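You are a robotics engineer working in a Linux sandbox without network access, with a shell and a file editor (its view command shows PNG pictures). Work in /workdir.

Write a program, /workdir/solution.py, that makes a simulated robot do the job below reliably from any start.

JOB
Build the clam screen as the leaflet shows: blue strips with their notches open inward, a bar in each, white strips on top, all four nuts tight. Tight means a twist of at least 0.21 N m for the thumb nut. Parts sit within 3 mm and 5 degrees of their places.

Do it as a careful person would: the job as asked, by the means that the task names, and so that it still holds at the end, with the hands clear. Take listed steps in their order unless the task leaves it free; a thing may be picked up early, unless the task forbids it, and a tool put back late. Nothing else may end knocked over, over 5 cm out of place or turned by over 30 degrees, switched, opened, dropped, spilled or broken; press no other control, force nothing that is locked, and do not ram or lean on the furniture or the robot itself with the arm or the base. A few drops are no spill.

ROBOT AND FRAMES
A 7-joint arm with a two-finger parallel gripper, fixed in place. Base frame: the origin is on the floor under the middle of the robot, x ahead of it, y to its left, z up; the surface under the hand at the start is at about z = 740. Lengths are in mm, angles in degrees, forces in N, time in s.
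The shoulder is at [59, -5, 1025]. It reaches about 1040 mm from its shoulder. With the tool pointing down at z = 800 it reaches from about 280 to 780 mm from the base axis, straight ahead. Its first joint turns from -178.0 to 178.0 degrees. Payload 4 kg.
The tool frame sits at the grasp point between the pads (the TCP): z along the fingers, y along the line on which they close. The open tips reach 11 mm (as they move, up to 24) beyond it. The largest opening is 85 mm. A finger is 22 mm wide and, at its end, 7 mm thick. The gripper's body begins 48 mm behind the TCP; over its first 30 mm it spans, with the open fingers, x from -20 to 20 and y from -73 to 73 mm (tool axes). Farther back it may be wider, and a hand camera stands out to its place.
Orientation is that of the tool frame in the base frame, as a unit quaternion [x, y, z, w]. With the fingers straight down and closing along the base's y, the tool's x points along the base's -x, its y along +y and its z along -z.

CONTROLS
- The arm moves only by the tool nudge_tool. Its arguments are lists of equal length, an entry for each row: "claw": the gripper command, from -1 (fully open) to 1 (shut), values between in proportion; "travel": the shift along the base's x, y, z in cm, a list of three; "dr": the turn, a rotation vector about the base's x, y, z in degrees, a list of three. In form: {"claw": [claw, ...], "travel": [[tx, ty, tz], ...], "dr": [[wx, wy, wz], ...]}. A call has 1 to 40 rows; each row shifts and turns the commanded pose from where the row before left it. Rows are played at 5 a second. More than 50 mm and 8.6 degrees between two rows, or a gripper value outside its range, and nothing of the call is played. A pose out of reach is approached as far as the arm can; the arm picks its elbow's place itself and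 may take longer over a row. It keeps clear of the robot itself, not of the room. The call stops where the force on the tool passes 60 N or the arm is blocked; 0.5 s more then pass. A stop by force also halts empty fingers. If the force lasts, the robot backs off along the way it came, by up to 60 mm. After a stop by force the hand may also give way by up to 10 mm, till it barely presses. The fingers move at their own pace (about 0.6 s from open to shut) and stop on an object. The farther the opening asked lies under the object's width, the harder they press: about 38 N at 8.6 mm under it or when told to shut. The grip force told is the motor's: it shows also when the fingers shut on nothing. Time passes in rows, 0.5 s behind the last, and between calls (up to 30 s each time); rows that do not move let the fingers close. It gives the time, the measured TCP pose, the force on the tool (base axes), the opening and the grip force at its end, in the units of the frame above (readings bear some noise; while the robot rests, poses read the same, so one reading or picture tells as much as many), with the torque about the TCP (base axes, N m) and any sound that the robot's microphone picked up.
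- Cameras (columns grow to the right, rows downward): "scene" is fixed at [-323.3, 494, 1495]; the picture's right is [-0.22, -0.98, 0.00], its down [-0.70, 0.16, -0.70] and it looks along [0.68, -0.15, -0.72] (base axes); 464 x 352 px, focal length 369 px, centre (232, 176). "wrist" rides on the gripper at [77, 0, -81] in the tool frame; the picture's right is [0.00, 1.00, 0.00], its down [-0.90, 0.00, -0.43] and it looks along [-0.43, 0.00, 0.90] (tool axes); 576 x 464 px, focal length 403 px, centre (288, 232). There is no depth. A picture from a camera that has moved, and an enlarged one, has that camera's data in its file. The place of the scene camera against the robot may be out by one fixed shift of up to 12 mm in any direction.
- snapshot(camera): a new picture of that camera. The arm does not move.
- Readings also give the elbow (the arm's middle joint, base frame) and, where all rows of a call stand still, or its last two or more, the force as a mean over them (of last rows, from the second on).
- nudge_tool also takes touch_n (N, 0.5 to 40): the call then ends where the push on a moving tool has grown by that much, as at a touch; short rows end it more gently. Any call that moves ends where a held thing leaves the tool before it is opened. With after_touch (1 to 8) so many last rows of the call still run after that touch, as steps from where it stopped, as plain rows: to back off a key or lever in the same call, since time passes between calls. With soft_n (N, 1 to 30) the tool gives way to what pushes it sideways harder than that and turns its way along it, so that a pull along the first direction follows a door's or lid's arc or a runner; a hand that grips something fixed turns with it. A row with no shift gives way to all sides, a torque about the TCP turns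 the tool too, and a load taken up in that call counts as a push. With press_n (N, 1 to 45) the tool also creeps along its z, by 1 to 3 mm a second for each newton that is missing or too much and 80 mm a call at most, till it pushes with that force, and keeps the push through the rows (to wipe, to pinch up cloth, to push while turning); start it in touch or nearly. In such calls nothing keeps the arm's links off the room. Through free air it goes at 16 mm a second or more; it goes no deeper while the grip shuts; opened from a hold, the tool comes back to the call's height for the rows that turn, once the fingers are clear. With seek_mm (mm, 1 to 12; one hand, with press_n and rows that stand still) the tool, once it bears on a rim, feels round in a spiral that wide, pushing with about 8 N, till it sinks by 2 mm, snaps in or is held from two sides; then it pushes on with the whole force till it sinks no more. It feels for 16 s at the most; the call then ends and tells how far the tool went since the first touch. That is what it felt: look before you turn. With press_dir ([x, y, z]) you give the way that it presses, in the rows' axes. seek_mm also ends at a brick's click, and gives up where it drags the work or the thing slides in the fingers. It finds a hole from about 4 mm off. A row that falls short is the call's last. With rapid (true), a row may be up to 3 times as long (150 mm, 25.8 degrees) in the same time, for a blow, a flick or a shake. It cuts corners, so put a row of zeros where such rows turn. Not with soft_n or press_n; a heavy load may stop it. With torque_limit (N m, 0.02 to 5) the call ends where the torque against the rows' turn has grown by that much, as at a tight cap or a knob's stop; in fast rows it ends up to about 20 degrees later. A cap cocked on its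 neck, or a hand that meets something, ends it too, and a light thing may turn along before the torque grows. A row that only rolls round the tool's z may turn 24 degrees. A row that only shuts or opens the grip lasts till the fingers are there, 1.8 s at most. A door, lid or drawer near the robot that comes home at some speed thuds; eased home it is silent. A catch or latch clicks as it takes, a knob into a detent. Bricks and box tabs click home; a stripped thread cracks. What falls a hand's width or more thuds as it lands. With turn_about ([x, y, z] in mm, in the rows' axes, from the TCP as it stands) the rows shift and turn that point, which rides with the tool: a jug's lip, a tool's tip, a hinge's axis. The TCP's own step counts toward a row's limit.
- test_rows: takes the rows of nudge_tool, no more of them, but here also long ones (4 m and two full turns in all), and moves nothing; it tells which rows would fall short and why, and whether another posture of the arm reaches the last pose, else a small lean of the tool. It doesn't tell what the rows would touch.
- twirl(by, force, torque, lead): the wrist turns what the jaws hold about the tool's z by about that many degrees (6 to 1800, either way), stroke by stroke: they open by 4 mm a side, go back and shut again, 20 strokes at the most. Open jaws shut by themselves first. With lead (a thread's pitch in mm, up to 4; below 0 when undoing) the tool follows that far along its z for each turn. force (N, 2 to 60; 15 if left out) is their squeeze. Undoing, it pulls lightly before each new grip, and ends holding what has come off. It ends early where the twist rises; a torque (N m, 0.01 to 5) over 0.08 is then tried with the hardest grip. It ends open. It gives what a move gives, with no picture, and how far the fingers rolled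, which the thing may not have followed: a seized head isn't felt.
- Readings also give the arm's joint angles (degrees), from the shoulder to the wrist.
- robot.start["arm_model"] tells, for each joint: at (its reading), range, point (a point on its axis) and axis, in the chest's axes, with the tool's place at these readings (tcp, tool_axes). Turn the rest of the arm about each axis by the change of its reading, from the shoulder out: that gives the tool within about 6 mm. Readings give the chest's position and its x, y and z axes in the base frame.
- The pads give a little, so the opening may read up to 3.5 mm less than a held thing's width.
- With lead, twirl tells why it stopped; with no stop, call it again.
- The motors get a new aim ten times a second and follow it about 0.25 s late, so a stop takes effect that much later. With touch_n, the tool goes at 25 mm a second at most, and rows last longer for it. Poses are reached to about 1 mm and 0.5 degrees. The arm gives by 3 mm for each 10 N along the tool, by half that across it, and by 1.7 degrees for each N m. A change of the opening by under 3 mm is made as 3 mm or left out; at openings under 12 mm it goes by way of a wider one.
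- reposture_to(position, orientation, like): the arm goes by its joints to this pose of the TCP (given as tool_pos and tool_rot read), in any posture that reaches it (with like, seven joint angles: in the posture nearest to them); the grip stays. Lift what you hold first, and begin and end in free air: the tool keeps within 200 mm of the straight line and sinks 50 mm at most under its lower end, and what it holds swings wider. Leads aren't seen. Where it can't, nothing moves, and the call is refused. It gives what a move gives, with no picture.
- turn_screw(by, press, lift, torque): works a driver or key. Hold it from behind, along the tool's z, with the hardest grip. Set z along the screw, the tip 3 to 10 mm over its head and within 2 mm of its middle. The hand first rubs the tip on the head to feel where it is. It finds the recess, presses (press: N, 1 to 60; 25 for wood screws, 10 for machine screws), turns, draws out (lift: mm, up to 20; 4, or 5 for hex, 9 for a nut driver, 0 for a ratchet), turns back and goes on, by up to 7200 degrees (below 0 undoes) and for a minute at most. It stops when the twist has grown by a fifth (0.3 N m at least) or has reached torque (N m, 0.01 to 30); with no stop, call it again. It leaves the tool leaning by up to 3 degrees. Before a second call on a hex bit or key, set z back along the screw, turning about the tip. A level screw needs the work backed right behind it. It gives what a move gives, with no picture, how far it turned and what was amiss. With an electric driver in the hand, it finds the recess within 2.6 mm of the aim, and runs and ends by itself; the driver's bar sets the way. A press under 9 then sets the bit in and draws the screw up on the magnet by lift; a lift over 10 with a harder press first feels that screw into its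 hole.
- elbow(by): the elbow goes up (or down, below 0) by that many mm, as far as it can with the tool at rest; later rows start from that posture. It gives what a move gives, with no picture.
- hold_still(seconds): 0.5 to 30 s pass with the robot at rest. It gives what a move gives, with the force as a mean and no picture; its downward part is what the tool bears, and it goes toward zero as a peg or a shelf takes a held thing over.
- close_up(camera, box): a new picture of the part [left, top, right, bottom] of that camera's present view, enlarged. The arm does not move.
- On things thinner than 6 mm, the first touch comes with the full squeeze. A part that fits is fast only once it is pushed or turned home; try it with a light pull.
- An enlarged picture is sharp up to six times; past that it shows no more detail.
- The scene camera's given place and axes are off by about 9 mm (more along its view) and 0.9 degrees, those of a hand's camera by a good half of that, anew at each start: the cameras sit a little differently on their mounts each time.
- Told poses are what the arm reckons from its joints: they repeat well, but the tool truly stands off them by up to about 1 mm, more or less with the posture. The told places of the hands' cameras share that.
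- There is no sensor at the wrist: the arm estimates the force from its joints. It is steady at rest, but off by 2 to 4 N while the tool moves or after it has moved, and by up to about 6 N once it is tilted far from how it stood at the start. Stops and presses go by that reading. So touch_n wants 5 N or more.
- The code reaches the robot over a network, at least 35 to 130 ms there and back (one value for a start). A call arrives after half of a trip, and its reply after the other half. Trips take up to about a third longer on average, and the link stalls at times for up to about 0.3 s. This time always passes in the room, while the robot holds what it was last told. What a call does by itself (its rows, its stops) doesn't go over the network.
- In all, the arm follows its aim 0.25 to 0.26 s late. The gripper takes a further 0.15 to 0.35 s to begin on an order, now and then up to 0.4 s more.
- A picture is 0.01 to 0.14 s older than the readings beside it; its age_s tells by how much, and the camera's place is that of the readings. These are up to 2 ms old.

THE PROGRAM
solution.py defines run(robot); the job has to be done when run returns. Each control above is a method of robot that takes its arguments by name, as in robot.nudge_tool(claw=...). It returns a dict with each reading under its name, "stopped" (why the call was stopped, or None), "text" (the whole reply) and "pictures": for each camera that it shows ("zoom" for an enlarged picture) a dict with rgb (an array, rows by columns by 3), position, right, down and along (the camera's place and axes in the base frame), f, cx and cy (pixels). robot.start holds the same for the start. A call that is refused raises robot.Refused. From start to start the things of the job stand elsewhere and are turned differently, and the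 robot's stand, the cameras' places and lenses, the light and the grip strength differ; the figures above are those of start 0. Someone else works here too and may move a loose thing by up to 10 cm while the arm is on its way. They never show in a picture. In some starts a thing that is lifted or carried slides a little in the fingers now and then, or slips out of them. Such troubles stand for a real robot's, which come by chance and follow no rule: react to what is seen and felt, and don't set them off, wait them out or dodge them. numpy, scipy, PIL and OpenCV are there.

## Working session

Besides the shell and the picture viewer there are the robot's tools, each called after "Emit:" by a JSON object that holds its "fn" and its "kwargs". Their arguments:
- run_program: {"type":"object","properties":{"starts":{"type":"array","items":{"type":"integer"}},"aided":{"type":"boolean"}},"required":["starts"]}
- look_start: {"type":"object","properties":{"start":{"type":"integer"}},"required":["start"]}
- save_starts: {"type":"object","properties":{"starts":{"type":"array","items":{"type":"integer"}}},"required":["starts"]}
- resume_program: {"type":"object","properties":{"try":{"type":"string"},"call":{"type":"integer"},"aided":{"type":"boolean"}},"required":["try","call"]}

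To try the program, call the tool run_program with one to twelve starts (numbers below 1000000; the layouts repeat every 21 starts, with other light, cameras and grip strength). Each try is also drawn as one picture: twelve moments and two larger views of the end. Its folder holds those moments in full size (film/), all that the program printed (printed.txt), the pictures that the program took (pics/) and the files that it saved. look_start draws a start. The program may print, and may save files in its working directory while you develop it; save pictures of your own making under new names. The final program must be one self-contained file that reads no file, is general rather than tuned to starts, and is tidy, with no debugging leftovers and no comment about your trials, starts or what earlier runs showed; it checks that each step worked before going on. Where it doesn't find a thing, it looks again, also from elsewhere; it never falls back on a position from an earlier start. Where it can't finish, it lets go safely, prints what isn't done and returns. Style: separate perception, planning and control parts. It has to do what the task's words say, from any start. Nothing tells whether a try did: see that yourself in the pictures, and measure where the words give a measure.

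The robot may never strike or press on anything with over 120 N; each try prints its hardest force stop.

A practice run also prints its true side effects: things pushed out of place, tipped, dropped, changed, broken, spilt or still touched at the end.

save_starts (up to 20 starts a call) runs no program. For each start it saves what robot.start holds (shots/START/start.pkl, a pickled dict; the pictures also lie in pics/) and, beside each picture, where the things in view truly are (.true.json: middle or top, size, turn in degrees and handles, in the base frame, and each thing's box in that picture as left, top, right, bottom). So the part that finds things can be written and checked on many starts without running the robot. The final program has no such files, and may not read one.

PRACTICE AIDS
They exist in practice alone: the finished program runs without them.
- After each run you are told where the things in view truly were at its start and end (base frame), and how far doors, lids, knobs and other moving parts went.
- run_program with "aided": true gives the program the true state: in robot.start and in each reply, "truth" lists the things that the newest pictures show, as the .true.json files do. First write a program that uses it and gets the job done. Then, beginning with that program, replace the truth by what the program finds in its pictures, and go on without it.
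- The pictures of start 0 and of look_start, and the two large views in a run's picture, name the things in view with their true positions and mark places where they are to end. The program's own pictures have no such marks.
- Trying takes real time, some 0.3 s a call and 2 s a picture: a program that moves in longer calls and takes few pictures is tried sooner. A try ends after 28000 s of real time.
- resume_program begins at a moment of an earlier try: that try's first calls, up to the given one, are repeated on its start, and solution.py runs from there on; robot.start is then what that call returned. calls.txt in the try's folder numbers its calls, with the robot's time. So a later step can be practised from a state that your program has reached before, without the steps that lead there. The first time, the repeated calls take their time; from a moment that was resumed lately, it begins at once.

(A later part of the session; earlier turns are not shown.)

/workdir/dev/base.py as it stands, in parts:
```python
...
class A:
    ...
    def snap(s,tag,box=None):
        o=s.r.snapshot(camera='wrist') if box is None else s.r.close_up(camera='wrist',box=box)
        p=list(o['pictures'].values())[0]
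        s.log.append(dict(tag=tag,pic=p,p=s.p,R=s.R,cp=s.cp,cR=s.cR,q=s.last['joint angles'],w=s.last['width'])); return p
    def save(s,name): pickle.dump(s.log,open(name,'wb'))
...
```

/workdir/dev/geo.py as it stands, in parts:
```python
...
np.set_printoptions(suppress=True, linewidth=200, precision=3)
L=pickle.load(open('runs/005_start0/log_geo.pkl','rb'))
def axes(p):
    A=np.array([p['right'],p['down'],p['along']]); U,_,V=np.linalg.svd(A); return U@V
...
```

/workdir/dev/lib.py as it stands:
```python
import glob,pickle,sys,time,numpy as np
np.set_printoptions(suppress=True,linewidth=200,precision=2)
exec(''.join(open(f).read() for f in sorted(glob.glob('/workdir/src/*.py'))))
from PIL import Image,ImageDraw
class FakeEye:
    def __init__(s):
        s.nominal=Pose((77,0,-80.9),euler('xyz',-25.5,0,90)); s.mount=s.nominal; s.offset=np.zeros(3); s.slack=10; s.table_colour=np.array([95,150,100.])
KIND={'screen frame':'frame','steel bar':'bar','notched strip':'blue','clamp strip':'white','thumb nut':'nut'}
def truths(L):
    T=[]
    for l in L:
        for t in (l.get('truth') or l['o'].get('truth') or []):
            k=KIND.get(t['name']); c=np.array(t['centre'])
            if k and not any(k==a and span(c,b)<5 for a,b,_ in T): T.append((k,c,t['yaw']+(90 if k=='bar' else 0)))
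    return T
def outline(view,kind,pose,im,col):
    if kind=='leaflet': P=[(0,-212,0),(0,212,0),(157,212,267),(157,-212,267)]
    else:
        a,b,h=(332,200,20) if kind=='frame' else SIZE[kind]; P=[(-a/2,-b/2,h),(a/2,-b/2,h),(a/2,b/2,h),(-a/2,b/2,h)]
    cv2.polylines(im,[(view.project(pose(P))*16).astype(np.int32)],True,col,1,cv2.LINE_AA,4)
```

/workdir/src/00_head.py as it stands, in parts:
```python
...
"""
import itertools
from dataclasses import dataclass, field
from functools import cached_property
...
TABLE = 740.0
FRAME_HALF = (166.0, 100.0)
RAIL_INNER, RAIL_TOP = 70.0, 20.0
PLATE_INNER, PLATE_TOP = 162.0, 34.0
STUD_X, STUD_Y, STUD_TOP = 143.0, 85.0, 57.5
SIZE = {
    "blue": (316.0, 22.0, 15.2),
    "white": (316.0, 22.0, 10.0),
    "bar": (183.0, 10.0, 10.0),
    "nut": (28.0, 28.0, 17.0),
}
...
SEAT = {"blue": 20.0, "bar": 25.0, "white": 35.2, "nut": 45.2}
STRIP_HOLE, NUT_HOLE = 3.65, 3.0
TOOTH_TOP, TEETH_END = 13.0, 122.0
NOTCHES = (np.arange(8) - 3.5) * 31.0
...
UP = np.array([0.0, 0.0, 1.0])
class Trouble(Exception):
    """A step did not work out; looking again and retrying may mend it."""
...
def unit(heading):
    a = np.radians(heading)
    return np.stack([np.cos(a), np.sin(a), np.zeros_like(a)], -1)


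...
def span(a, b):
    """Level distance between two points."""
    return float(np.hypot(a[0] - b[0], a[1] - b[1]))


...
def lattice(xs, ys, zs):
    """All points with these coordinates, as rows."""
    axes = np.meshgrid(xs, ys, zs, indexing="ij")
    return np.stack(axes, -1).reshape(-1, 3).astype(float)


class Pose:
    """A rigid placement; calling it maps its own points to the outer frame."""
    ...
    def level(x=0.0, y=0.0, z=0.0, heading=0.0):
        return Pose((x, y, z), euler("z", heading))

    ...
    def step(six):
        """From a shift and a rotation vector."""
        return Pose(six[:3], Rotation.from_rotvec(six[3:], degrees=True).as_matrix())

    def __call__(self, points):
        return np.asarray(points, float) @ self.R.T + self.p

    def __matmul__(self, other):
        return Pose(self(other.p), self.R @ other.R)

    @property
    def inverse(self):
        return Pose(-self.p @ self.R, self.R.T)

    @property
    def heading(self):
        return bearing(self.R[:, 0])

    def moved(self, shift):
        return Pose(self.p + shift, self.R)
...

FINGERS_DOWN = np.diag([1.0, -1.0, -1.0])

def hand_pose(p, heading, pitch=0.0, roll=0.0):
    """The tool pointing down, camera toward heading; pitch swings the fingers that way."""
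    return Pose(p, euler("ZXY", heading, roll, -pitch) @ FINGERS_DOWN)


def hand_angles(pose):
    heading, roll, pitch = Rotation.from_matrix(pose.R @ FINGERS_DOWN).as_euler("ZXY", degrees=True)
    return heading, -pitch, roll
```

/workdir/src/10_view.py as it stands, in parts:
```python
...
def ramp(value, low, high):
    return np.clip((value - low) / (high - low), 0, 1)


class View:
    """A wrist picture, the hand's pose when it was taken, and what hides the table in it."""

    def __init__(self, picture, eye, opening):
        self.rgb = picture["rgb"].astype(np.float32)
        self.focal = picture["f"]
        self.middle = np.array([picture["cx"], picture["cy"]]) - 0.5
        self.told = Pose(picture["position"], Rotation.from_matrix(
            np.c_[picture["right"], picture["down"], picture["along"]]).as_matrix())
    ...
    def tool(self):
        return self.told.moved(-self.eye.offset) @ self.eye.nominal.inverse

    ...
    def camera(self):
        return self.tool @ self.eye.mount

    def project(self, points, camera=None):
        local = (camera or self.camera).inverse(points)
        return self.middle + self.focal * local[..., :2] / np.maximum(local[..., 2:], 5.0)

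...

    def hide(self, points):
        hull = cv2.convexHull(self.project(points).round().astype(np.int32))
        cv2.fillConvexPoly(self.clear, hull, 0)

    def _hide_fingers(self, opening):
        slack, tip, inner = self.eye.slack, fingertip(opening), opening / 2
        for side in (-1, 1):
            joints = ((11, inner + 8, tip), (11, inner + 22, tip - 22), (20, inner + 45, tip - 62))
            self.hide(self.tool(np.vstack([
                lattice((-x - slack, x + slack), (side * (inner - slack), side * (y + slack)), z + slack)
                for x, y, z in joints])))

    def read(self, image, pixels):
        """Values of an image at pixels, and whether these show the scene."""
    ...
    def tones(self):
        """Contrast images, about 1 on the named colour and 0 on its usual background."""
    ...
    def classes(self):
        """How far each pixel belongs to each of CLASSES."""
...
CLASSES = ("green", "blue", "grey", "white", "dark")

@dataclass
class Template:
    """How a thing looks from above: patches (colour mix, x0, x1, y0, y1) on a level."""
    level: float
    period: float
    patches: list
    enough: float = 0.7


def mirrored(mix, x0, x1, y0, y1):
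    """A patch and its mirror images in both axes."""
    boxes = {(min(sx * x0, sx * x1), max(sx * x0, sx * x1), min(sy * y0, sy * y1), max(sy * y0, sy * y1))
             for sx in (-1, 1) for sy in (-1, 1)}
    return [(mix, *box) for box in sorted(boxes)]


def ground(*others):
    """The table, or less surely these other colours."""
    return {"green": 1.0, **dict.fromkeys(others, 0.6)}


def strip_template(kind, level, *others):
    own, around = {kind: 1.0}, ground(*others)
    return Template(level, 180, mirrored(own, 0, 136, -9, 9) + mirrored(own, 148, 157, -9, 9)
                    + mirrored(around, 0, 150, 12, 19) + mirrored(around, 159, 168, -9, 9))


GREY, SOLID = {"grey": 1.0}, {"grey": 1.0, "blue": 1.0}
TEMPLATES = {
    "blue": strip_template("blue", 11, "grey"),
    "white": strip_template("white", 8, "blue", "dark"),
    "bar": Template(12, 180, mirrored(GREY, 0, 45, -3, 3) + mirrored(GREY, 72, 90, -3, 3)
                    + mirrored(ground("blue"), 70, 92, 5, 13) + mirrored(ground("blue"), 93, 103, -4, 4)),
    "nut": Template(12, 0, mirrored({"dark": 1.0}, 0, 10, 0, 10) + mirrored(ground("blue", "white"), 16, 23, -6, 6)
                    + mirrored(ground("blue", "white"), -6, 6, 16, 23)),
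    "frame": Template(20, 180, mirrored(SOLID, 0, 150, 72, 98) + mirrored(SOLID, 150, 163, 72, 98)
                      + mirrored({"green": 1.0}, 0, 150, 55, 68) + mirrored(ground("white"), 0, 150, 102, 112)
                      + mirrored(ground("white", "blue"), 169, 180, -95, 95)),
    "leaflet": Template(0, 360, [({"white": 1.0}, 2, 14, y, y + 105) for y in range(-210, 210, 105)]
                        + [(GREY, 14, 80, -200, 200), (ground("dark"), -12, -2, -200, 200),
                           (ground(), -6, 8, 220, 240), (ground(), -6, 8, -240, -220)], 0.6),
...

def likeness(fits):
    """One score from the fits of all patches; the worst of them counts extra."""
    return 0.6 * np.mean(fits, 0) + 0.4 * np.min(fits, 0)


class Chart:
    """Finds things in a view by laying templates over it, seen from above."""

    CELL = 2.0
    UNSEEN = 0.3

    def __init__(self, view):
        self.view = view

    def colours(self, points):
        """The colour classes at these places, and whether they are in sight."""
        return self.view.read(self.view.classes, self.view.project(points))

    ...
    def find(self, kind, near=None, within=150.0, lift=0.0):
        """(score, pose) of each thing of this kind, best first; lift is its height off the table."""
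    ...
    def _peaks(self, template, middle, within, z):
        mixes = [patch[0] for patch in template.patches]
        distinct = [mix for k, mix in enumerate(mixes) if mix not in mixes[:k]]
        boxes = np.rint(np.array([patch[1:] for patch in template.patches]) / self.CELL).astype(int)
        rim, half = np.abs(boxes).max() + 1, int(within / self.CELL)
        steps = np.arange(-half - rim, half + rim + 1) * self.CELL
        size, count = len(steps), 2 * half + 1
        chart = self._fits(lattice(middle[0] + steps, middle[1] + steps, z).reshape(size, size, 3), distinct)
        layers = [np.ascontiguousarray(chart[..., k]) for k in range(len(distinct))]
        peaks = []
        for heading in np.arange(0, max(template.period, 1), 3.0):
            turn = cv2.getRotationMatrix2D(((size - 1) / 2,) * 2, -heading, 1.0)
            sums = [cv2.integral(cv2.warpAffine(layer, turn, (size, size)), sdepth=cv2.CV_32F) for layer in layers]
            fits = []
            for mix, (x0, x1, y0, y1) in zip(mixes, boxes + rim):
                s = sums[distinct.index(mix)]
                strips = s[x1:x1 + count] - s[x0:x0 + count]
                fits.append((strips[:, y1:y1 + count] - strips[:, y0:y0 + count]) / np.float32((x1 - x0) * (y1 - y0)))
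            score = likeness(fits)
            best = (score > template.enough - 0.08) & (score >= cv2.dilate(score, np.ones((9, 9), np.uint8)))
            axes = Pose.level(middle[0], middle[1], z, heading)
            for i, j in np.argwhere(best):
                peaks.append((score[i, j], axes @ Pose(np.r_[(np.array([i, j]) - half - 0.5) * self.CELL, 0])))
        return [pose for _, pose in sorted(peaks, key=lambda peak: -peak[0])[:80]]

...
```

View /tmp/c105.png

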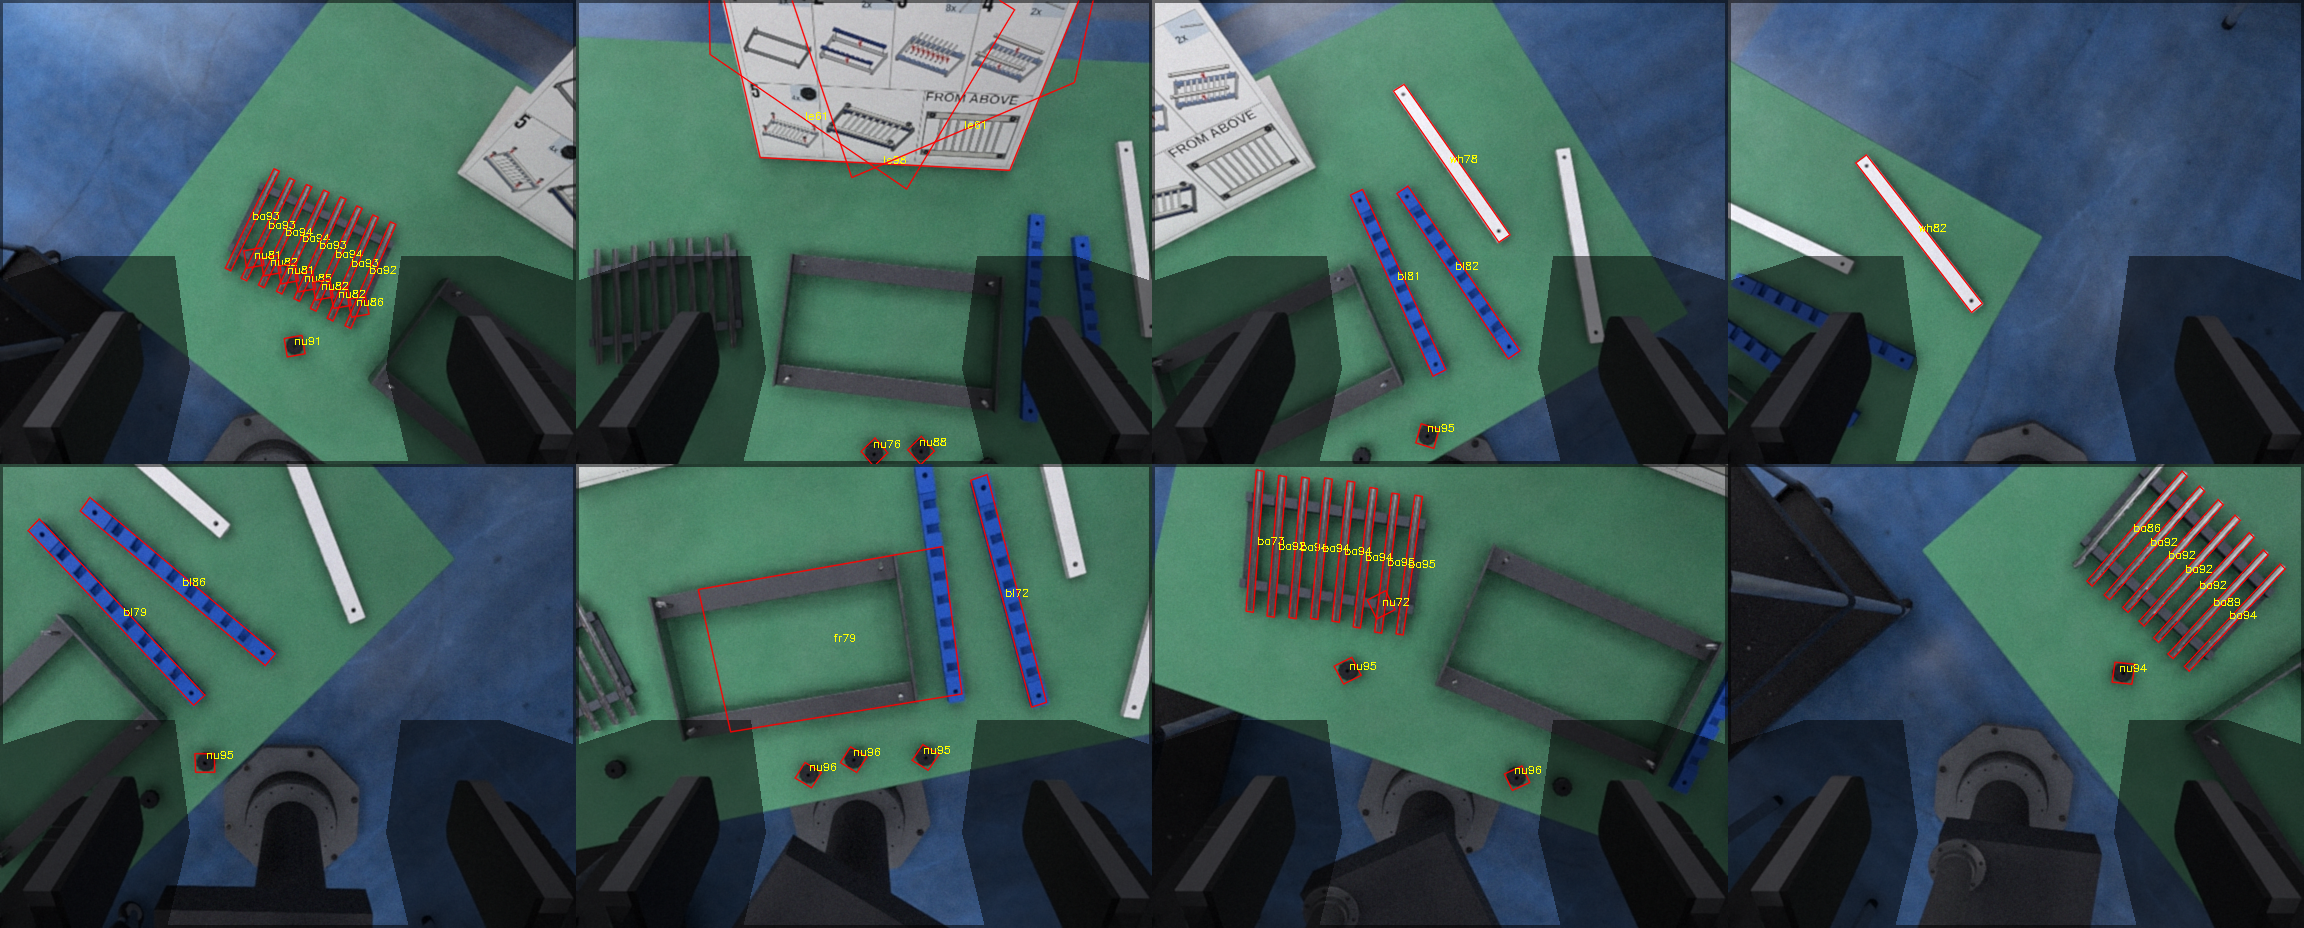

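```bash
cd /workdir && python3 - <<'E'
s=open('src/10_view.py').read()
a=s.index('@dataclass\nclass Template'); b=s.index('def likeness')
s=s[:a]+'''@dataclass
class Template:
    """How a thing looks from above: patches (colour mix, x0, x1, y0, y1) on a level."""
    level: float
    period: float
    cell: float
    patches: list
    enough: float = 0.7


def mirrored(mix, *boxes):
    """Patches and their mirror images in both axes."""
    images = {(*sorted((sx * x0, sx * x1)), *sorted((sy * y0, sy * y1)))
              for x0, x1, y0, y1 in boxes for sx in (-1, 1) for sy in (-1, 1)}
    return [(mix, *box) for box in sorted(images)]


def ground(*others):
    """The table, or less surely these other colours."""
    return {"green": 1.0, **dict.fromkeys(others, 0.6)}


def strip_template(kind, level, *others):
    return Template(level, 180, 3, mirrored({kind: 1.0}, (0, 135, -9, 9), (135, 156, -9, 9))
                    + mirrored(ground(*others), (0, 150, 14, 21), (161, 171, -9, 9)))


GREY, SOLID, DARK = {"grey": 1.0}, {"grey": 1.0, "blue": 1.0}, {"dark": 1.0}
TEMPLATES = {
    "blue": strip_template("blue", 10, "grey"),
    "white": strip_template("white", 8, "blue", "dark"),
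    "bar": Template(12, 180, 2, mirrored(GREY, (0, 45, -3, 3), (72, 90, -3, 3))
                    + mirrored(ground("blue"), (70, 92, 5, 13), (93, 103, -4, 4))),
    "nut": Template(12, 0, 2, mirrored(DARK, (0, 10, 0, 10))
                    + mirrored(ground("blue", "white"), (16, 23, -6, 6), (-6, 6, 16, 23), (11, 18, 11, 18))),
    "frame": Template(20, 180, 4, mirrored(SOLID, (0, 120, 73, 97), (120, 140, 73, 97), (140, 160, 73, 97))
                      + mirrored(ground(), (0, 144, 48, 64), (120, 144, -48, 48))
                      + mirrored(ground("white"), (0, 150, 104, 116))
                      + mirrored(ground("white", "blue"), (172, 184, -96, 96))),
    "leaflet": Template(0, 360, 6, [({"white": 1.0}, 2, 14, y, y + 105) for y in range(-210, 210, 105)]
                        + [(GREY, 14, 80, -200, 200), (ground("dark"), -12, -2, -200, 200),
                           (ground(), -6, 8, 220, 240), (ground(), -6, 8, -240, -220)]),
}


'''+s[b:]
s=s.replace('self.CELL','template.cell').replace('    CELL = 2.0\n','').replace('UNSEEN = 0.3','UNSEEN = 0.45')
s=s.replace('slack, tip, inner = self.eye.slack, fingertip','slack, tip, inner = 2.0, fingertip')
s=s.replace('np.arange(0, max(template.period, 1), 3.0)','np.arange(0, max(template.period, 1), 3.0)')
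open('src/10_view.py','w').write(s)
E
cat > dev/t_chart.py <<'E'
exec(open('/workdir/dev/lib.py').read())
fs=sorted(glob.glob('runs/0[01][09]_start1*/survey.pkl'))
sel=[int(a) for a in sys.argv[1:]]; cv2.setNumThreads(1)
for f in fs:
    st=int(f.split('start')[1][:3])
    if st not in sel: continue
    L=pickle.load(open(f,'rb')); T=truths(L); eye=FakeEye(); ims=[]; A={k:[] for k in TEMPLATES}; t0=time.time()
    for i,l in enumerate(L[1:]):
        v=View(l['pic'],eye,85); c=Chart(v); im=l['pic']['rgb'].copy(); im[v.clear==0]//=2
        for kind in TEMPLATES:
            F=c.find(kind); A[kind]+=[(s,p,i) for s,p in F]
            for s,p in F:
                outline(v,kind,p,im,(255,0,0)); cv2.putText(im,f'{kind[:2]}{s*100:.0f}',tuple(v.project(p.p).astype(int)),0,.35,(255,255,0))
        ims.append(im)
    out=[]
    for kind in A:
        tt=[t for t in T if t[0]==kind]; best=[max([s for s,p,i in A[kind] if span(p.p,t[1])<16],default=0) for t in tt]
        extra=[(round(s,2),i) for s,p,i in A[kind] if not any(span(p.p,t[1])<16 for t in tt)]
        out.append(f'{kind}:{len(tt)} min{min(best,default=0):.2f} x{sorted(extra)[::-1][:3] if extra else ""}')
    print(st,*out,round(time.time()-t0),flush=True)
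    Image.fromarray(np.vstack([np.hstack(ims[:4]),np.hstack(ims[4:])])).save(f'/tmp/c{st}.png')
E
(python3 dev/t_chart.py $(seq 105 114) > /tmp/a.txt & python3 dev/t_chart.py $(seq 115 124) > /tmp/b.txt; wait); cat /tmp/a.txt /tmp/b.txt
```

```text
105 blue:2 min0.96 x white:2 min0.94 x bar:8 min0.93 x nut:4 min0.96 x frame:1 min0.99 x[(0.9, 6)] leaflet:0 min0.00 x[(0.98, 1)] 13
106 blue:2 min0.98 x white:2 min0.95 x bar:8 min0.92 x nut:4 min0.96 x frame:1 min0.99 x leaflet:0 min0.00 x[(0.99, 2), (0.99, 1)] 12
107 blue:2 min0.98 x white:2 min0.96 x bar:8 min0.94 x nut:3 min0.00 x[(0.97, 6), (0.96, 5), (0.96, 1)] frame:1 min0.99 x leaflet:0 min0.00 x[(0.99, 1), (0.81, 6), (0.76, 5)] 11
108 blue:2 min0.99 x white:2 min0.95 x bar:8 min0.94 x nut:3 min0.96 x[(0.96, 5), (0.96, 4), (0.95, 2)] frame:1 min0.99 x leaflet:0 min0.00 x[(0.98, 5), (0.96, 1), (0.77, 6)] 13
109 blue:2 min0.98 x white:2 min0.96 x bar:8 min0.92 x nut:3 min0.96 x[(0.96, 6), (0.96, 5), (0.95, 1)] frame:1 min1.00 x leaflet:0 min0.00 x[(0.99, 1)] 14
110 blue:2 min0.99 x white:2 min0.96 x bar:8 min0.91 x nut:3 min0.96 x[(0.96, 2), (0.95, 5), (0.95, 1)] frame:1 min1.00 x leaflet:0 min0.00 x[(0.99, 1), (0.95, 0)] 12
111 blue:2 min0.98 x white:2 min0.96 x bar:8 min0.93 x nut:3 min0.96 x[(0.91, 4), (0.71, 6)] frame:1 min0.96 x leaflet:0 min0.00 x[(0.99, 1)] 12
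112 blue:2 min0.99 x white:2 min0.92 x bar:8 min0.91 x nut:4 min0.00 x frame:1 min0.87 x leaflet:0 min0.00 x[(0.99, 4), (0.91, 5), (0.71, 3)] 11
113 blue:2 min0.99 x white:2 min0.96 x bar:8 min0.90 x nut:3 min0.96 x[(0.96, 6), (0.96, 5), (0.76, 1)] frame:1 min0.82 x leaflet:0 min0.00 x[(0.99, 1), (0.85, 0)] 12
114 blue:2 min0.98 x white:2 min0.95 x bar:8 min0.94 x nut:3 min0.96 x[(0.96, 4), (0.95, 5)] frame:1 min1.00 x leaflet:0 min0.00 x[(0.98, 1)] 10
115 blue:2 min0.76 x white:2 min0.95 x bar:8 min0.94 x nut:4 min0.94 x frame:1 min0.96 x leaflet:0 min0.00 x[(0.99, 1), (0.82, 5), (0.74, 6)] 13
116 blue:2 min0.99 x white:2 min0.97 x bar:8 min0.92 x nut:3 min0.94 x[(0.96, 4), (0.96, 2), (0.95, 5)] frame:1 min1.00 x leaflet:0 min0.00 x[(0.99, 1)] 12
117 blue:2 min0.98 x white:2 min0.96 x bar:8 min0.95 x nut:3 min0.96 x frame:1 min1.00 x leaflet:0 min0.00 x[(0.99, 1), (0.93, 5), (0.7, 6)] 12
118 blue:2 min0.00 x white:2 min0.00 x bar:8 min0.92 x nut:3 min0.94 x[(0.93, 5), (0.93, 4), (0.74, 6)] frame:1 min0.99 x leaflet:0 min0.00 x[(0.97, 4), (0.71, 2)] 13
119 blue:2 min0.93 x white:2 min0.88 x bar:8 min0.91 x nut:4 min0.96 x frame:1 min0.94 x leaflet:0 min0.00 x[(0.99, 1), (0.86, 6)] 14
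120 blue:2 min0.98 x white:2 min0.96 x bar:8 min0.93 x nut:4 min0.97 x frame:1 min1.00 x leaflet:0 min0.00 x[(1.0, 1), (0.72, 2), (0.71, 1)] 13
121 blue:2 min0.99 x white:2 min0.96 x bar:8 min0.93 x nut:3 min0.96 x[(0.95, 7), (0.94, 6)] frame:1 min0.95 x leaflet:0 min0.00 x[(0.99, 1), (0.73, 0)] 11
122 blue:2 min0.99 x white:2 min0.96 x bar:8 min0.88 x nut:3 min0.95 x[(0.96, 6), (0.96, 5), (0.96, 2)] frame:1 min0.99 x leaflet:0 min0.00 x[(0.99, 1), (0.72, 2)] 12
124 blue:2 min0.99 x white:2 min0.95 x bar:8 min0.90 x nut:3 min0.94 x[(0.94, 6), (0.94, 4), (0.93, 5)] frame:1 min0.87 x leaflet:0 min0.00 x[(0.9, 1)] 11
```

```bash
cd /workdir && python3 - <<'E'
exec(open('/workdir/dev/lib.py').read())
import json
def load(f):
    j=json.load(open(f+'.json')); j['rgb']=np.array(Image.open(f+'.png').convert('RGB')); return j
eye=FakeEye(); eye.mount=eye.nominal@Pose.step(np.array([7.1,1.1,12.2,-.21,.04,-.24]))
for n in ('058','066'):
    v=View(load(f'runs/006_start0/pics/{n}_wrist'),eye,10)
    ys=np.arange(-8,8.1,.5)
    for x in (60,45,25):
        P=v.tool(lattice(x,ys,17)); c,_=v.read(v.classes,v.project(P)); t,_=v.read(v.tones['green'],v.project(P)); print(n,x,(c[:,2]*9.9).astype(int),(t*10).astype(int))
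    xs=np.arange(62,74,.4); P=v.tool(lattice(xs,0,12.7)); c,_=v.read(v.classes,v.project(P)); l,_=v.read(v.tones['light'],v.project(P)); print(xs); print((c[:,2]*9.9).astype(int)); print((l*10).astype(int))
ims=[]
for n,box in (('058',(215,35,300,105)),('066',(215,35,300,105)),('092',(205,270,315,390)),('082',(215,225,325,325))):
    ims.append(Image.open(f'runs/006_start0/pics/{n}_wrist.png').crop(box).resize((440,400),Image.BICUBIC))
ims.append(Image.open('/tmp/g/34_rack.png').resize((576,464))); ims.append(Image.open('/tmp/g/35_rack.png')); ims.append(Image.open('/tmp/g/36_rack.png'))
W=Image.new('RGB',(1760,864))
for k,i in enumerate(ims[:4]): W.paste(i,(440*k,0))
for k,i in enumerate(ims[4:]): W.paste(i,(580*k,400))
W.save('/tmp/m1.png')
E
```

```text
058 60 [0 0 0 0 0 0 0 1 3 8 9 9 9 9 9 9 9 9 9 9 9 9 9 9 7 4 3 0 0 0 0 0 0] [6 6 7 7 7 8 8 6 4 1 0 0 0 0 0 0 0 0 0 0 0 0 0 1 3 5 5 7 9 9 9 9 9]
058 45 [0 0 0 0 0 0 0 1 4 9 9 9 9 9 9 9 9 9 9 9 9 9 9 9 8 5 3 0 0 0 0 0 0] [4 4 5 5 5 5 5 6 4 1 0 0 0 0 0 0 0 0 0 0 0 0 0 0 2 4 5 7 8 7 7 7 6]
058 25 [0 0 0 0 0 0 0 0 5 9 9 9 9 9 9 9 9 9 9 9 9 9 9 9 9 8 3 0 0 0 0 0 0] [ 7  7  8  8  9  9  8  6  3  0  0  0  0  0  0  0  0  0  0  0  0  0  0  0  0  2  4  8 10 10 10 10 10]
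[62.  62.4 62.8 63.2 63.6 64.  64.4 64.8 65.2 65.6 66.  66.4 66.8 67.2 67.6 68.  68.4 68.8 69.2 69.6 70.  70.4 70.8 71.2 71.6 72.  72.4 72.8 73.2 73.6]
[9 9 9 9 9 9 9 9 9 9 9 9 9 9 9 7 0 0 0 0 0 0 0 0 0 0 0 0 0 0]
[14 14 14 15 15 15 15 16 16 16 17 17 17 13  8  8 10 11 11 11 11 11 11 11 11 11 11 11 11 11]
066 60 [0 0 0 0 0 0 0 3 9 9 9 9 9 9 9 9 9 9 9 9 9 9 9 9 9 4 0 0 0 0 0 0 0] [-4 -4 -4 -4 -4 -4 -3 -2 -1  0  0  0  0  0  0  0  0  0  0  0  0 -1 -1 -1 -2 -3 -3 -3 -3 -4 -4 -4 -4]
066 45 [0 0 0 0 0 0 0 0 2 7 9 9 9 9 9 9 9 9 9 9 9 9 9 9 9 4 0 0 0 0 0 0 0] [ 6  6  6  6  6  6  6  7  5  2  0  0  0  0  0  0  0  0  0 -1 -1 -1  0  0  1  4  6  6  6  6  6  6  6]
066 25 [0 0 0 0 0 0 0 0 3 8 9 9 9 9 9 9 9 9 9 9 9 9 9 9 8 2 0 0 0 0 0 0 0] [ 8  8  8  8  8  8  8  7  4  2  0  0  0  0  0  0  0  0  0  0 -1 -1  0  0  2  5  7  7  8  8  8  8  8]
[62.  62.4 62.8 63.2 63.6 64.  64.4 64.8 65.2 65.6 66.  66.4 66.8 67.2 67.6 68.  68.4 68.8 69.2 69.6 70.  70.4 70.8 71.2 71.6 72.  72.4 72.8 73.2 73.6]
[9 9 9 9 9 9 9 9 9 9 9 9 9 9 9 9 1 0 0 0 0 0 0 0 0 4 9 9 9 9]
[15 15 15 15 15 16 16 16 16 17 17 18 18 14 14 13  7  8 10 10 10 10 10 11 11 11 13 13 13 13]
```

View /tmp/m1.png

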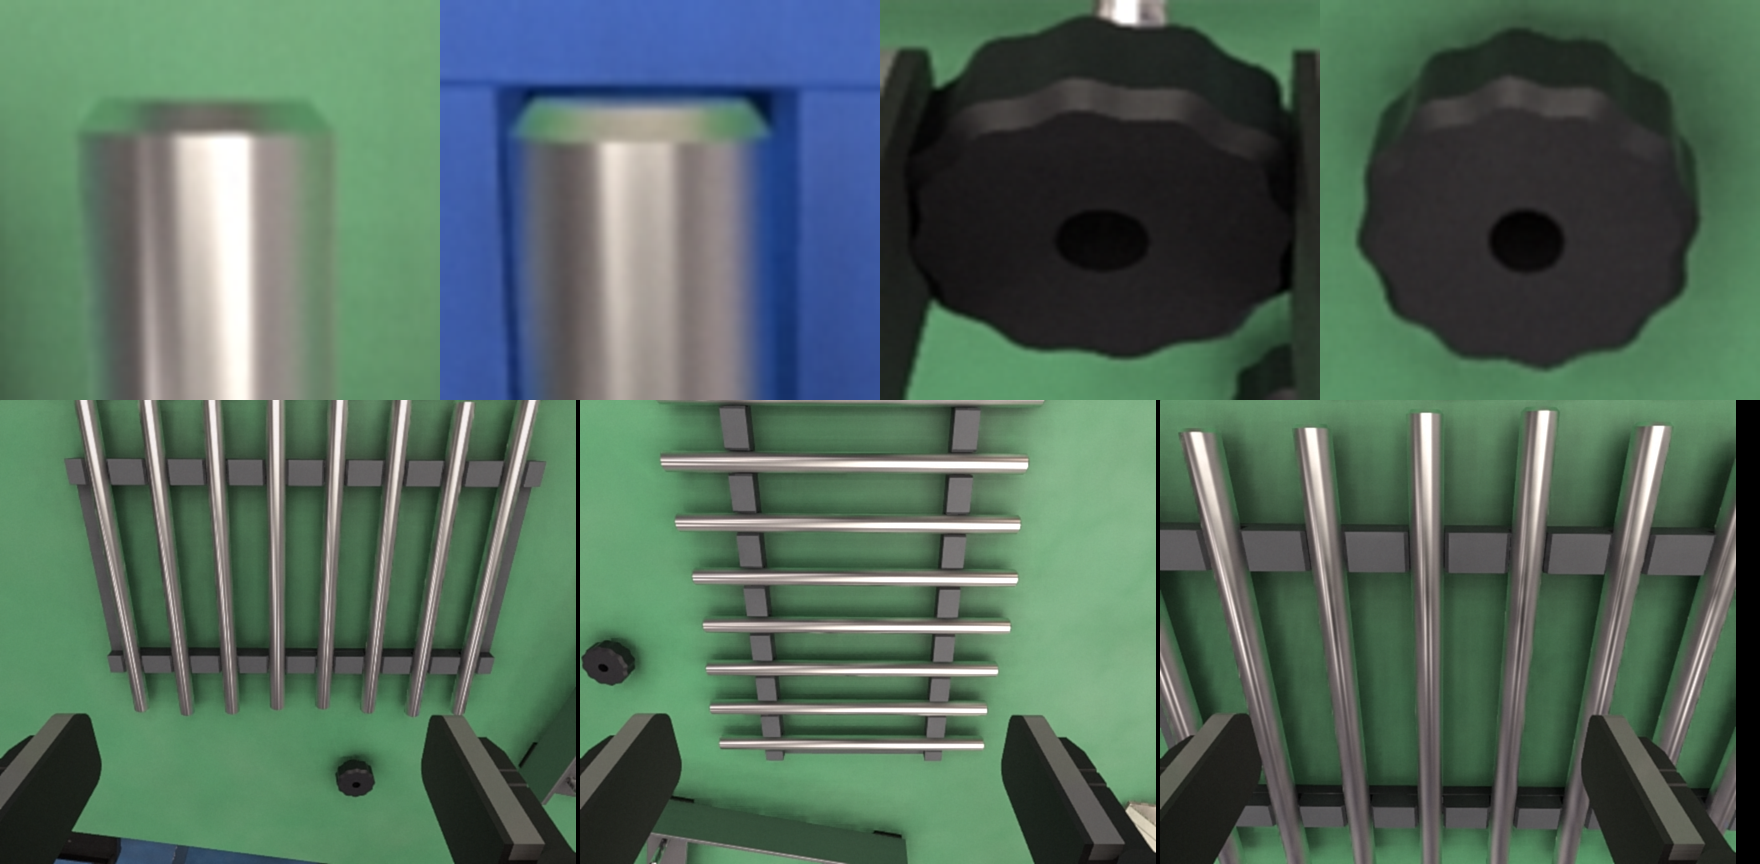

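```bash
cd /workdir && cat > src/20_gauge.py <<'E'
def straight_edge(start, end, outward, count):
    """Model points of an edge, as rows of (place, outward normal, direction)."""
    along = np.subtract(end, start) / np.linalg.norm(np.subtract(end, start))
    return np.array([(point, outward, along) for point in np.linspace(start, end, count)], float)


def hole_edge(middle, radius):
    spokes = unit(np.arange(0.0, 360.0, 15.0))
    return np.stack([middle + radius * spokes, -spokes, np.cross(UP, spokes)], 1)


FRAME_EDGES = np.concatenate(
    [straight_edge((-156, side * y, RAIL_TOP - 0.7), (156, side * y, RAIL_TOP - 0.7), (0, side * out, 0), 79)
     for side in (-1, 1) for y, out in ((RAIL_INNER, -1), (FRAME_HALF[1], 1))]
    + [straight_edge((side * x, -reach, PLATE_TOP - 0.5), (side * x, reach, PLATE_TOP - 0.5), (side * out, 0, 0), 40)
       for side in (-1, 1) for x, out, reach in ((PLATE_INNER, -1, 60), (FRAME_HALF[0], 1, 96))])


def corners(kind, margin=0.0):
    length, width, height = SIZE[kind]
    return lattice((-length / 2 - margin, length / 2 + margin),
                   (-width / 2 - margin, width / 2 + margin), (0, height + margin))


class Trace:
    """Where model edges really lie in a view: the steepest drop of a tone outward of each point."""

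    def __init__(self, view, tone, pose, edges, reach, least=0.1):
        spots = view.project(pose(edges[:, 0]))
        along = view.project(pose(edges[:, 0] + edges[:, 2])) - spots
        across = np.c_[-along[:, 1], along[:, 0]] / (np.linalg.norm(along, axis=1)[:, None] + 1e-9)
        outward = view.project(pose(edges[:, 0] + edges[:, 1])) - spots
        across *= np.sign((outward * across).sum(1))[:, None]
        steps = np.arange(-reach - 1.25, reach + 1.3, 0.25)
        profile, seen = view.read(tone, spots[:, None] + across[:, None] * steps[:, None])
        drop = (profile[:, :-8] - profile[:, 8:]) * (seen[:, :-8] & seen[:, 8:])
        rows, peak = np.arange(len(edges)), drop[:, 1:-1].argmax(1) + 1
        before, at, after = (drop[rows, peak + k] for k in (-1, 0, 1))
        offset = steps[4:-4][peak] + 0.125 * (before - after) / np.minimum(before - 2 * at + after, -1e-6)
        self.in_sight = seen[:, np.abs(steps) <= 2].all(1)
        self.found = self.in_sight & (at > least) & (at >= before) & (at >= after)
        self.view, self.points, self.across = view, edges[self.found, 0], across[self.found]
        self.pixels = (spots + across * offset[:, None])[self.found]

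    def misses(self, pose, camera=None):
        return ((self.view.project(pose(self.points), camera) - self.pixels) * self.across).sum(1)

    def agreeing(self, pose, tolerance=1.2):
        """For each model point, whether an edge was found where this pose has it."""
        agree = self.found.copy()
        agree[self.found] = np.abs(self.misses(pose)) < tolerance
        return agree


def robust_fit(misses, spread, start=None, scale=0.5):
    """The parameters that best explain pixel misses; spread is how far each is expected to stray."""
    spread = np.array(spread, float)

    def residuals(x):
        miss = misses(x) / scale
        return np.r_[np.sign(miss) * np.sqrt(np.log1p(miss ** 2)), x / spread]

    start = np.zeros(len(spread)) if start is None else start
    return least_squares(residuals, start, x_scale=spread, max_nfev=30).x


def fit_edges(view, tone, guess, edges, spread, reaches, least=0.1):
    """The pose near guess at which the edges fit the view, and the last trace."""
    x = np.zeros(6)
    for reach in reaches:
        trace = Trace(view, tone, guess @ Pose.step(x), edges, reach, least)
        x = robust_fit(lambda six: trace.misses(guess @ Pose.step(six)), spread, x, max(0.5, reach / 4))
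    return guess @ Pose.step(x), trace


class Gauge:
    """Measures things whose place is roughly known, to a fraction of a millimetre."""

    FIXED = 1e-3

    def __init__(self, view):
        self.view = view

    def frame(self, guess, covers, doubt=1.5):
        """The frame's pose from the edges that the covering parts leave in sight."""
        view = self.view.without(covers)
        reach = doubt * 3 * view.focal / (view.camera.p[2] - TABLE - RAIL_TOP)
        spread = (doubt, doubt, self.FIXED, self.FIXED, self.FIXED, doubt / 5)
        pose, trace = fit_edges(view, view.tones["steel"], guess, FRAME_EDGES, spread, (reach + 2, reach / 2 + 2, 2))
        agreeing = trace.agreeing(pose).sum()
        if agreeing < max(10, 0.45 * trace.in_sight.sum()):
            raise Trouble("the frame is not where it was")
        return Pose.level(*pose.p[:2], TABLE, pose.heading)

    def part(self, part, held):
        """The pose of a part that lies level, or that is held and may have slid or tipped."""
        measure = {"blue": self._strip, "white": self._strip, "bar": self._bar, "nut": self._nut}[part.kind]
        return measure(part, held)

    def _plan_view(self, image, pose, xs, ys, z):
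        points = pose(lattice(xs, ys, z)).reshape(len(xs), len(ys), 3)
        return self.view.read(image, self.view.project(points))

    def _hole(self, tone, pose, middle, radius, reach):
        """The pose shifted so that middle lies on the darkest round hole nearby, and its contrast."""
        cell, rim = 0.25, radius + 2.5
        xs, ys = (np.arange(-r - rim, r + rim + 0.01, cell) for r in reach)
        values, seen = self._plan_view(tone, pose, middle[0] + xs, middle[1] + ys, middle[2])
        if not seen.any():
            return pose, 0.0
        around = np.arange(-rim, rim + 0.01, cell)
        distance = np.hypot(around[:, None], around) - radius
        inside, outside = (distance > -1.6) & (distance < 0), (distance > 0) & (distance < 1.6)
        kernel = (outside / outside.sum() - inside / inside.sum()).astype(np.float32)
        whole = cv2.filter2D(seen.astype(np.float32), -1, np.abs(kernel) / 2, borderType=cv2.BORDER_CONSTANT)
        contrast = cv2.filter2D(values, -1, kernel) * (whole > 0.97)
        i, j = np.unravel_index(contrast.argmax(), contrast.shape)
        return pose @ Pose((xs[i], ys[j], 0)), float(contrast[i, j])

    def _strip(self, part, held):
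        length, width, height = SIZE[part.kind]
        tone, hole = self.view.tones[part.kind], np.array([STUD_X, 0, height])
        face, seen = self._plan_view(tone, part.pose, np.arange(100.0, 156), np.arange(-8.0, 9), height)
        top = np.percentile(face[seen], 75) if seen.any() else 0
        if top < 0.3:
            raise Trouble(f"no {part.kind} strip where it should be")
        pose, contrast = self._hole(ramp(tone / top, 0.55, 0.95).astype(np.float32), part.pose, hole, STRIP_HOLE, (25, 6))
        if contrast < 0.3:
            raise Trouble(f"the {part.kind} strip's hole is not in sight")
        eye = pose.inverse(self.view.camera.p)
        edges = [hole_edge(hole, STRIP_HOLE)]
        for side in (-1, 1):
            y, hidden_foot = side * width / 2, side * eye[1] < width / 2
            for x0, x1, z in self._top_runs(part, side):
                z = z if hidden_foot else 0
                edges.append(straight_edge((x0, y, z), (x1, y, z), (0, side, 0), int((x1 - x0) / 2)))
        spread = (3, 3, 6, 0.3, 4, 2) if held else (3, 3, 0.5, self.FIXED, self.FIXED, 3)
        pose, trace = fit_edges(self.view, tone / top, pose, np.concatenate(edges), spread, (10, 5, 2, 2))
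        if trace.agreeing(pose).sum() < max(30, 0.45 * trace.in_sight.sum()):
            raise Trouble(f"the {part.kind} strip's edges don't fit")
        return pose

    @staticmethod
    def _top_runs(part, side):
        """(from, to, height) of the level stretches of a strip's upper edge."""
        length, _, height = SIZE[part.kind]
        if part.kind == "white":
            return [(0, length / 2 - 2, height)]
        teeth = [(x + 9, x + 22, TOOTH_TOP) for x in NOTCHES[3:-1]]
        return [(TEETH_END + 3, length / 2 - 2, height)] + ([(0, TEETH_END - 4, TOOTH_TOP)] if side == part.wall else teeth)

    def _bar(self, part, held):
        grey = np.ascontiguousarray(self.view.classes[..., CLASSES.index("grey")])
        length, _, height = SIZE["bar"]
        shoulder, band, cell = length / 2 - 1, 4.2, 0.5
        xs, ys = np.arange(shoulder - 45, shoulder + 35, cell), np.arange(-15, 15.1, cell)
        values, seen = self._plan_view(grey, part.pose, xs, ys, height - 2)
        kernel = -np.ones((41, 33), np.float32)
        kernel[:20, 9:24] = 2.0
        contrast = cv2.filter2D(np.where(seen, values, 0.5).astype(np.float32), -1, kernel / 600)[20:-12, 16:-16]
        i, j = np.unravel_index(contrast.argmax(), contrast.shape)
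        if contrast[i, j] < 0.3:
            raise Trouble("no bar where it should be")
        pose = part.pose @ Pose((xs[i + 20] - shoulder, ys[j + 16], 0))
        sides = [straight_edge((-30, side * band, 5), (shoulder - 3, side * band, 5), (0, side, 0), 40) for side in (-1, 1)]
        ends = [straight_edge((shoulder, side * 2.8, 8.8), (shoulder, side * 3.4, 8.8), (1, 0, 0), 4) for side in (-1, 1)]
        spread = (3, 3, self.FIXED, self.FIXED, self.FIXED, 1 if held else 3)
        pose, trace = fit_edges(self.view, grey, pose, np.concatenate(ends + sides), spread, (7, 4, 3))
        agree = trace.agreeing(pose, 2.5)
        if agree[:8].sum() < 3 or agree.sum() < 0.4 * trace.in_sight.sum():
            raise Trouble("the bar's edges don't fit")
        return pose

    def _nut(self, part, held):
        light, hole = np.minimum(self.view.tones["light"], 0.8), np.array([0, 0, SIZE["nut"][2]])
        face, seen = self._plan_view(light, part.pose, np.arange(-9.0, 10), np.arange(-9.0, 10), hole[2])
        tone = np.minimum(light / np.median(face), 1.15).astype(np.float32)
        pose, contrast = self._hole(tone, part.pose, hole, NUT_HOLE, (8, 3 if held else 8))
        if contrast < 0.12:
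            raise Trouble("no nut where it should be")
        spread = (2, 2) + (self.FIXED,) * 4
        return fit_edges(self.view, tone, pose, hole_edge(hole, NUT_HOLE), spread, (3, 2), 0.05)[0]

    def wall_side(self, pose):
        """The side of a blue strip, +1 or -1 in its own y, on which the notches are closed."""
        xs = np.arange(-TEETH_END + 4, TEETH_END - 4, 1.0)
        roughness = []
        for side in (-1, 1):
            light, seen = self._plan_view(self.view.tones["light"], pose, xs, side * np.array([8.0, 8.5, 9.0]), TOOTH_TOP)
            waves = [np.exp(2j * np.pi * k * xs / (NOTCHES[1] - NOTCHES[0])) for k in (1, 2, 3)]
            weight = seen.all(1)
            if weight.sum() < 90:
                raise Trouble("too little of the blue strip is in sight")
            swing = (light.mean(1) - light[weight].mean()) * weight
            roughness.append(np.linalg.norm([swing @ wave for wave in waves]) / weight.sum())
        if max(roughness) < 1.5 * min(roughness):
            raise Trouble("can't tell which way the notches open")
        return 1 if roughness[1] < roughness[0] else -1


class Eye:
    """The wrist camera; learns how it really sits on the hand."""

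    def __init__(self, robot, arm):
        self.robot, self.arm = robot, arm
        self.offset = np.zeros(3)
        self.table_colour = np.array([95.0, 150.0, 100.0])
        self.nominal = self.mount = arm.pose.inverse @ told_pose(robot.start["pictures"]["wrist"])

    def look(self):
        picture = self.robot.snapshot(camera="wrist")["pictures"]["wrist"]
        return View(picture, self, self.arm.pose, self.arm.width)

    def tie_to_arm(self, views):
        """Splits the gap between told camera places and arm readings into mount and fixed offset."""
        rows = np.vstack([np.c_[v.reading.R, np.eye(3)] for v in views] + [0.1 * np.eye(6)[3:]])
        gaps = np.concatenate([v.told.p - v.reading.p for v in views] + [np.zeros(3)])
        place, self.offset = np.linalg.lstsq(rows, gaps, rcond=None)[0].reshape(2, 3)
        turn = Rotation.from_matrix([v.reading.R.T @ v.told.R for v in views]).mean().as_matrix()
        self.nominal, self.mount = Pose(place, turn), Pose(place, turn) @ self.nominal.inverse @ self.mount

    def calibrate(self, views, frame, reaches):
        """Fits the camera's mount and the bare frame's pose to these views; returns the latter."""
        x = np.r_[(self.nominal.inverse @ self.mount).p,
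                  Rotation.from_matrix(self.nominal.R.T @ self.mount.R).as_rotvec(degrees=True), 0, 0, 0]

        def unpack(values):
            return self.nominal @ Pose.step(values[:6]), frame @ Pose.level(*values[6:8], 0, values[8])

        def misses(values):
            mount, pose = unpack(values)
            return np.concatenate([trace.misses(pose, tool @ mount) for trace, tool in zip(traces, tools)])

        tools, pose = [view.tool for view in views], frame
        for reach in reaches:
            pixels = [max(2.0, reach * view.focal / (view.camera.p[2] - TABLE)) for view in views]
            traces = [Trace(view, view.tones["steel"], pose, FRAME_EDGES[::2], r) for view, r in zip(views, pixels)]
            x = robust_fit(misses, (8, 8, 8, 0.5, 0.5, 0.5, 20, 20, 5), x, max(0.5, max(pixels) / 4))
            self.mount, pose = unpack(x)
        if any(trace.agreeing(pose).sum() < 0.5 * trace.in_sight.sum() for trace in traces):
            raise Trouble("the frame looks different from view to view")
        return pose


E
python3 - <<'E'
s=open('/workdir/src/10_view.py').read()
a=s.index('class View:'); b=s.index('    @property\n    def tool')
s=s[:a]+'''def told_pose(picture):
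    axes = np.c_[picture["right"], picture["down"], picture["along"]]
    return Pose(picture["position"], Rotation.from_matrix(axes).as_matrix())


class View:
    """A wrist picture, the hand's pose when it was taken, and what hides the table in it."""

    def __init__(self, picture, eye, reading, opening):
        self.rgb = picture["rgb"].astype(np.float32)
        self.focal = picture["f"]
        self.middle = np.array([picture["cx"], picture["cy"]]) - 0.5
        self.eye, self.told, self.reading = eye, told_pose(picture), reading
        self.clear = np.zeros(self.rgb.shape[:2], np.uint8)
        self.clear[3:-3, 3:-3] = 1
        self._hide_fingers(opening)

'''+s[b:]
s=s.replace('''    def hide(self, points):
        hull = cv2.convexHull(self.project(points).round().astype(np.int32))
        cv2.fillConvexPoly(self.clear, hull, 0)
''','''    def without(self, parts):
        """The same view with these parts blanked out."""
        view = copy.copy(self)
        view.clear = self.clear.copy()
        for part in parts:
            box = part.pose(corners(part.kind, 1.0))
            for share in np.arange(0, 1, 0.125):
                view._hide(np.vstack([box[:4] + s * (box[4:] - box[:4]) for s in (share, share + 0.125)]))
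        return view

    def _hide(self, points):
        if self.camera.inverse(points)[:, 2].min() > 10:
            hull = cv2.convexHull(self.project(points).round().astype(np.int32))
            cv2.fillConvexPoly(self.clear, hull, 0)
''').replace('self.hide(self.tool','self._hide(self.tool')
open('/workdir/src/10_view.py','w').write(s)
s=open('/workdir/src/00_head.py').read().replace('import itertools\n','import copy\nimport itertools\n').replace('STRIP_HOLE, NUT_HOLE = 3.65, 3.0','STRIP_HOLE, NUT_HOLE = 3.65, 3.2')
s=s.replace('''FINGERS_DOWN =''','''@dataclass(eq=False)
class Part:
    """A loose, held or fitted part; wall is the closed side of a blue strip in its own y."""
    kind: str
    pose: Pose
    wall: int = 0
    score: float = 1.0

    def at(self, pose):
        return Part(self.kind, pose, self.wall, self.score)

    def turned(self, angle):
        """The same part, described with its x pointing another way."""
        wall = self.wall if angle == 0 else -self.wall
        return Part(self.kind, self.pose @ Pose.level(heading=angle), wall, self.score)


FINGERS_DOWN =''')
open('/workdir/src/00_head.py','w').write(s)
E
cat > dev/t_g1.py <<'E'
exec(open('/workdir/dev/lib.py').read())
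import json
def load(f):
    j=json.load(open(f+'.json')); j['rgb']=np.array(Image.open(f+'.png').convert('RGB')); return j
def show(p): return np.r_[p.p,Rotation.from_matrix(p.R).as_euler('ZYX',degrees=True)]
L=pickle.load(open('runs/005_start0/log_geo.pkl','rb'))
eye=Eye.__new__(Eye); eye.__dict__.update(FakeEye().__dict__)
V=[View(L[i]['pic'],eye,Pose(L[i]['p'],L[i]['R']),85) for i in (0,1,2,5,7)]
eye.tie_to_arm(V); print(eye.offset,eye.nominal.p)
F=Chart(V[0]).find('frame'); print([(s,show(p)) for s,p in F]); f=F[0][1]
for n in range(1,6):
    t=time.time(); f=eye.calibrate(V[:n],f,(16,8,4,2,1)); print(n,show(eye.nominal.inverse@eye.mount),show(f),round(time.time()-t,1))
for i in (11,13,15,17,19,21):
    v=View(L[i]['pic'],eye,None,L[i]['w']); print(i,show(Gauge(v).frame(f@Pose.level(1,-1,0,.2),[])))
P='runs/006_start0/pics/'
for n in ('017','020','022','024','027','029','031','033','035'):
    v=View(load(P+n+'_wrist'),eye,None,22); hand=hand_pose((77.5,0,25),0)
    t=time.time(); p=Gauge(v).part(Part('blue',v.tool@hand.inverse,1),True); g=p.inverse@v.tool
    print(n,g.p,np.array(hand_angles(g)),'holes in frame',f.inverse(p([[143,0,0],[-143,0,0]])).ravel(),round(time.time()-t,2))
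    if n=='024': f2=Gauge(v).frame(f,[Part('blue',p)]); print('frame',show(f2))
for n in ('052','055','058','066','068'):
    v=View(load(P+n+'_wrist'),eye,None,10); hand=hand_pose((23.5,0,22+23*(n=='052')),0)
    p=Gauge(v).part(Part('bar',v.tool@hand.inverse),True); g=p.inverse@v.tool; print(n,g.p,np.array(hand_angles(g)))
for n in ('082','086','088','092','094'):
    v=View(load(P+n+'_wrist'),eye,None,44 if n=='082' else 26); hand=hand_pose((0,0,28+27*(n=='082')),0)
    p=Gauge(v).part(Part('nut',v.tool@hand.inverse),True); g=p.inverse@v.tool; print(n,g.p,np.array(hand_angles(g)))
E
python3 dev/t_g1.py
```

```text
[ 0.69  0.23 -1.42] [ 77.04  -0.02 -82.27]
[(0.7313286388072421, array([427.06, 386.75, 740.  , 132.  ,   0.  ,   0.  ]))]Traceback (most recent call last):
  File "/workdir/dev/t_g1.py", line 12, in <module>
    t=time.time(); f=eye.calibrate(V[:n],f,(16,8,4,2,1)); print(n,show(eye.nominal.inverse@eye.mount),show(f),round(time.time()-t,1))
                     ~~~~~~~~~~~~~^^^^^^^^^^^^^^^^^^^^^^
  File "<string>", line 650, in calibrate
Trouble: the frame looks different from view to view
```

```bash
cd /workdir && sed -i 's/\[0.1 \* np.eye(6)\[3:\]\]/[np.eye(6)[3:] * [[0.1], [0.1], [1.0]]]/' src/20_gauge.py && sed -i 's/f=F\[0\]\[1\]/f=Pose.level(431,377,740,-47)/' dev/t_g1.py && python3 dev/t_g1.py
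```

```text
[ 0.67  0.32 -0.25] [ 76.8   -0.03 -81.15]
[(0.7333170487315915, array([441.15, 371.11, 740.  , 132.  ,   0.  ,   0.  ]))]Traceback (most recent call last):
  File "/workdir/dev/t_g1.py", line 12, in <module>
    t=time.time(); f=eye.calibrate(V[:n],f,(16,8,4,2,1)); print(n,show(eye.nominal.inverse@eye.mount),show(f),round(time.time()-t,1))
                     ~~~~~~~~~~~~~^^^^^^^^^^^^^^^^^^^^^^
  File "<string>", line 650, in calibrate
Trouble: the frame looks different from view to view
```

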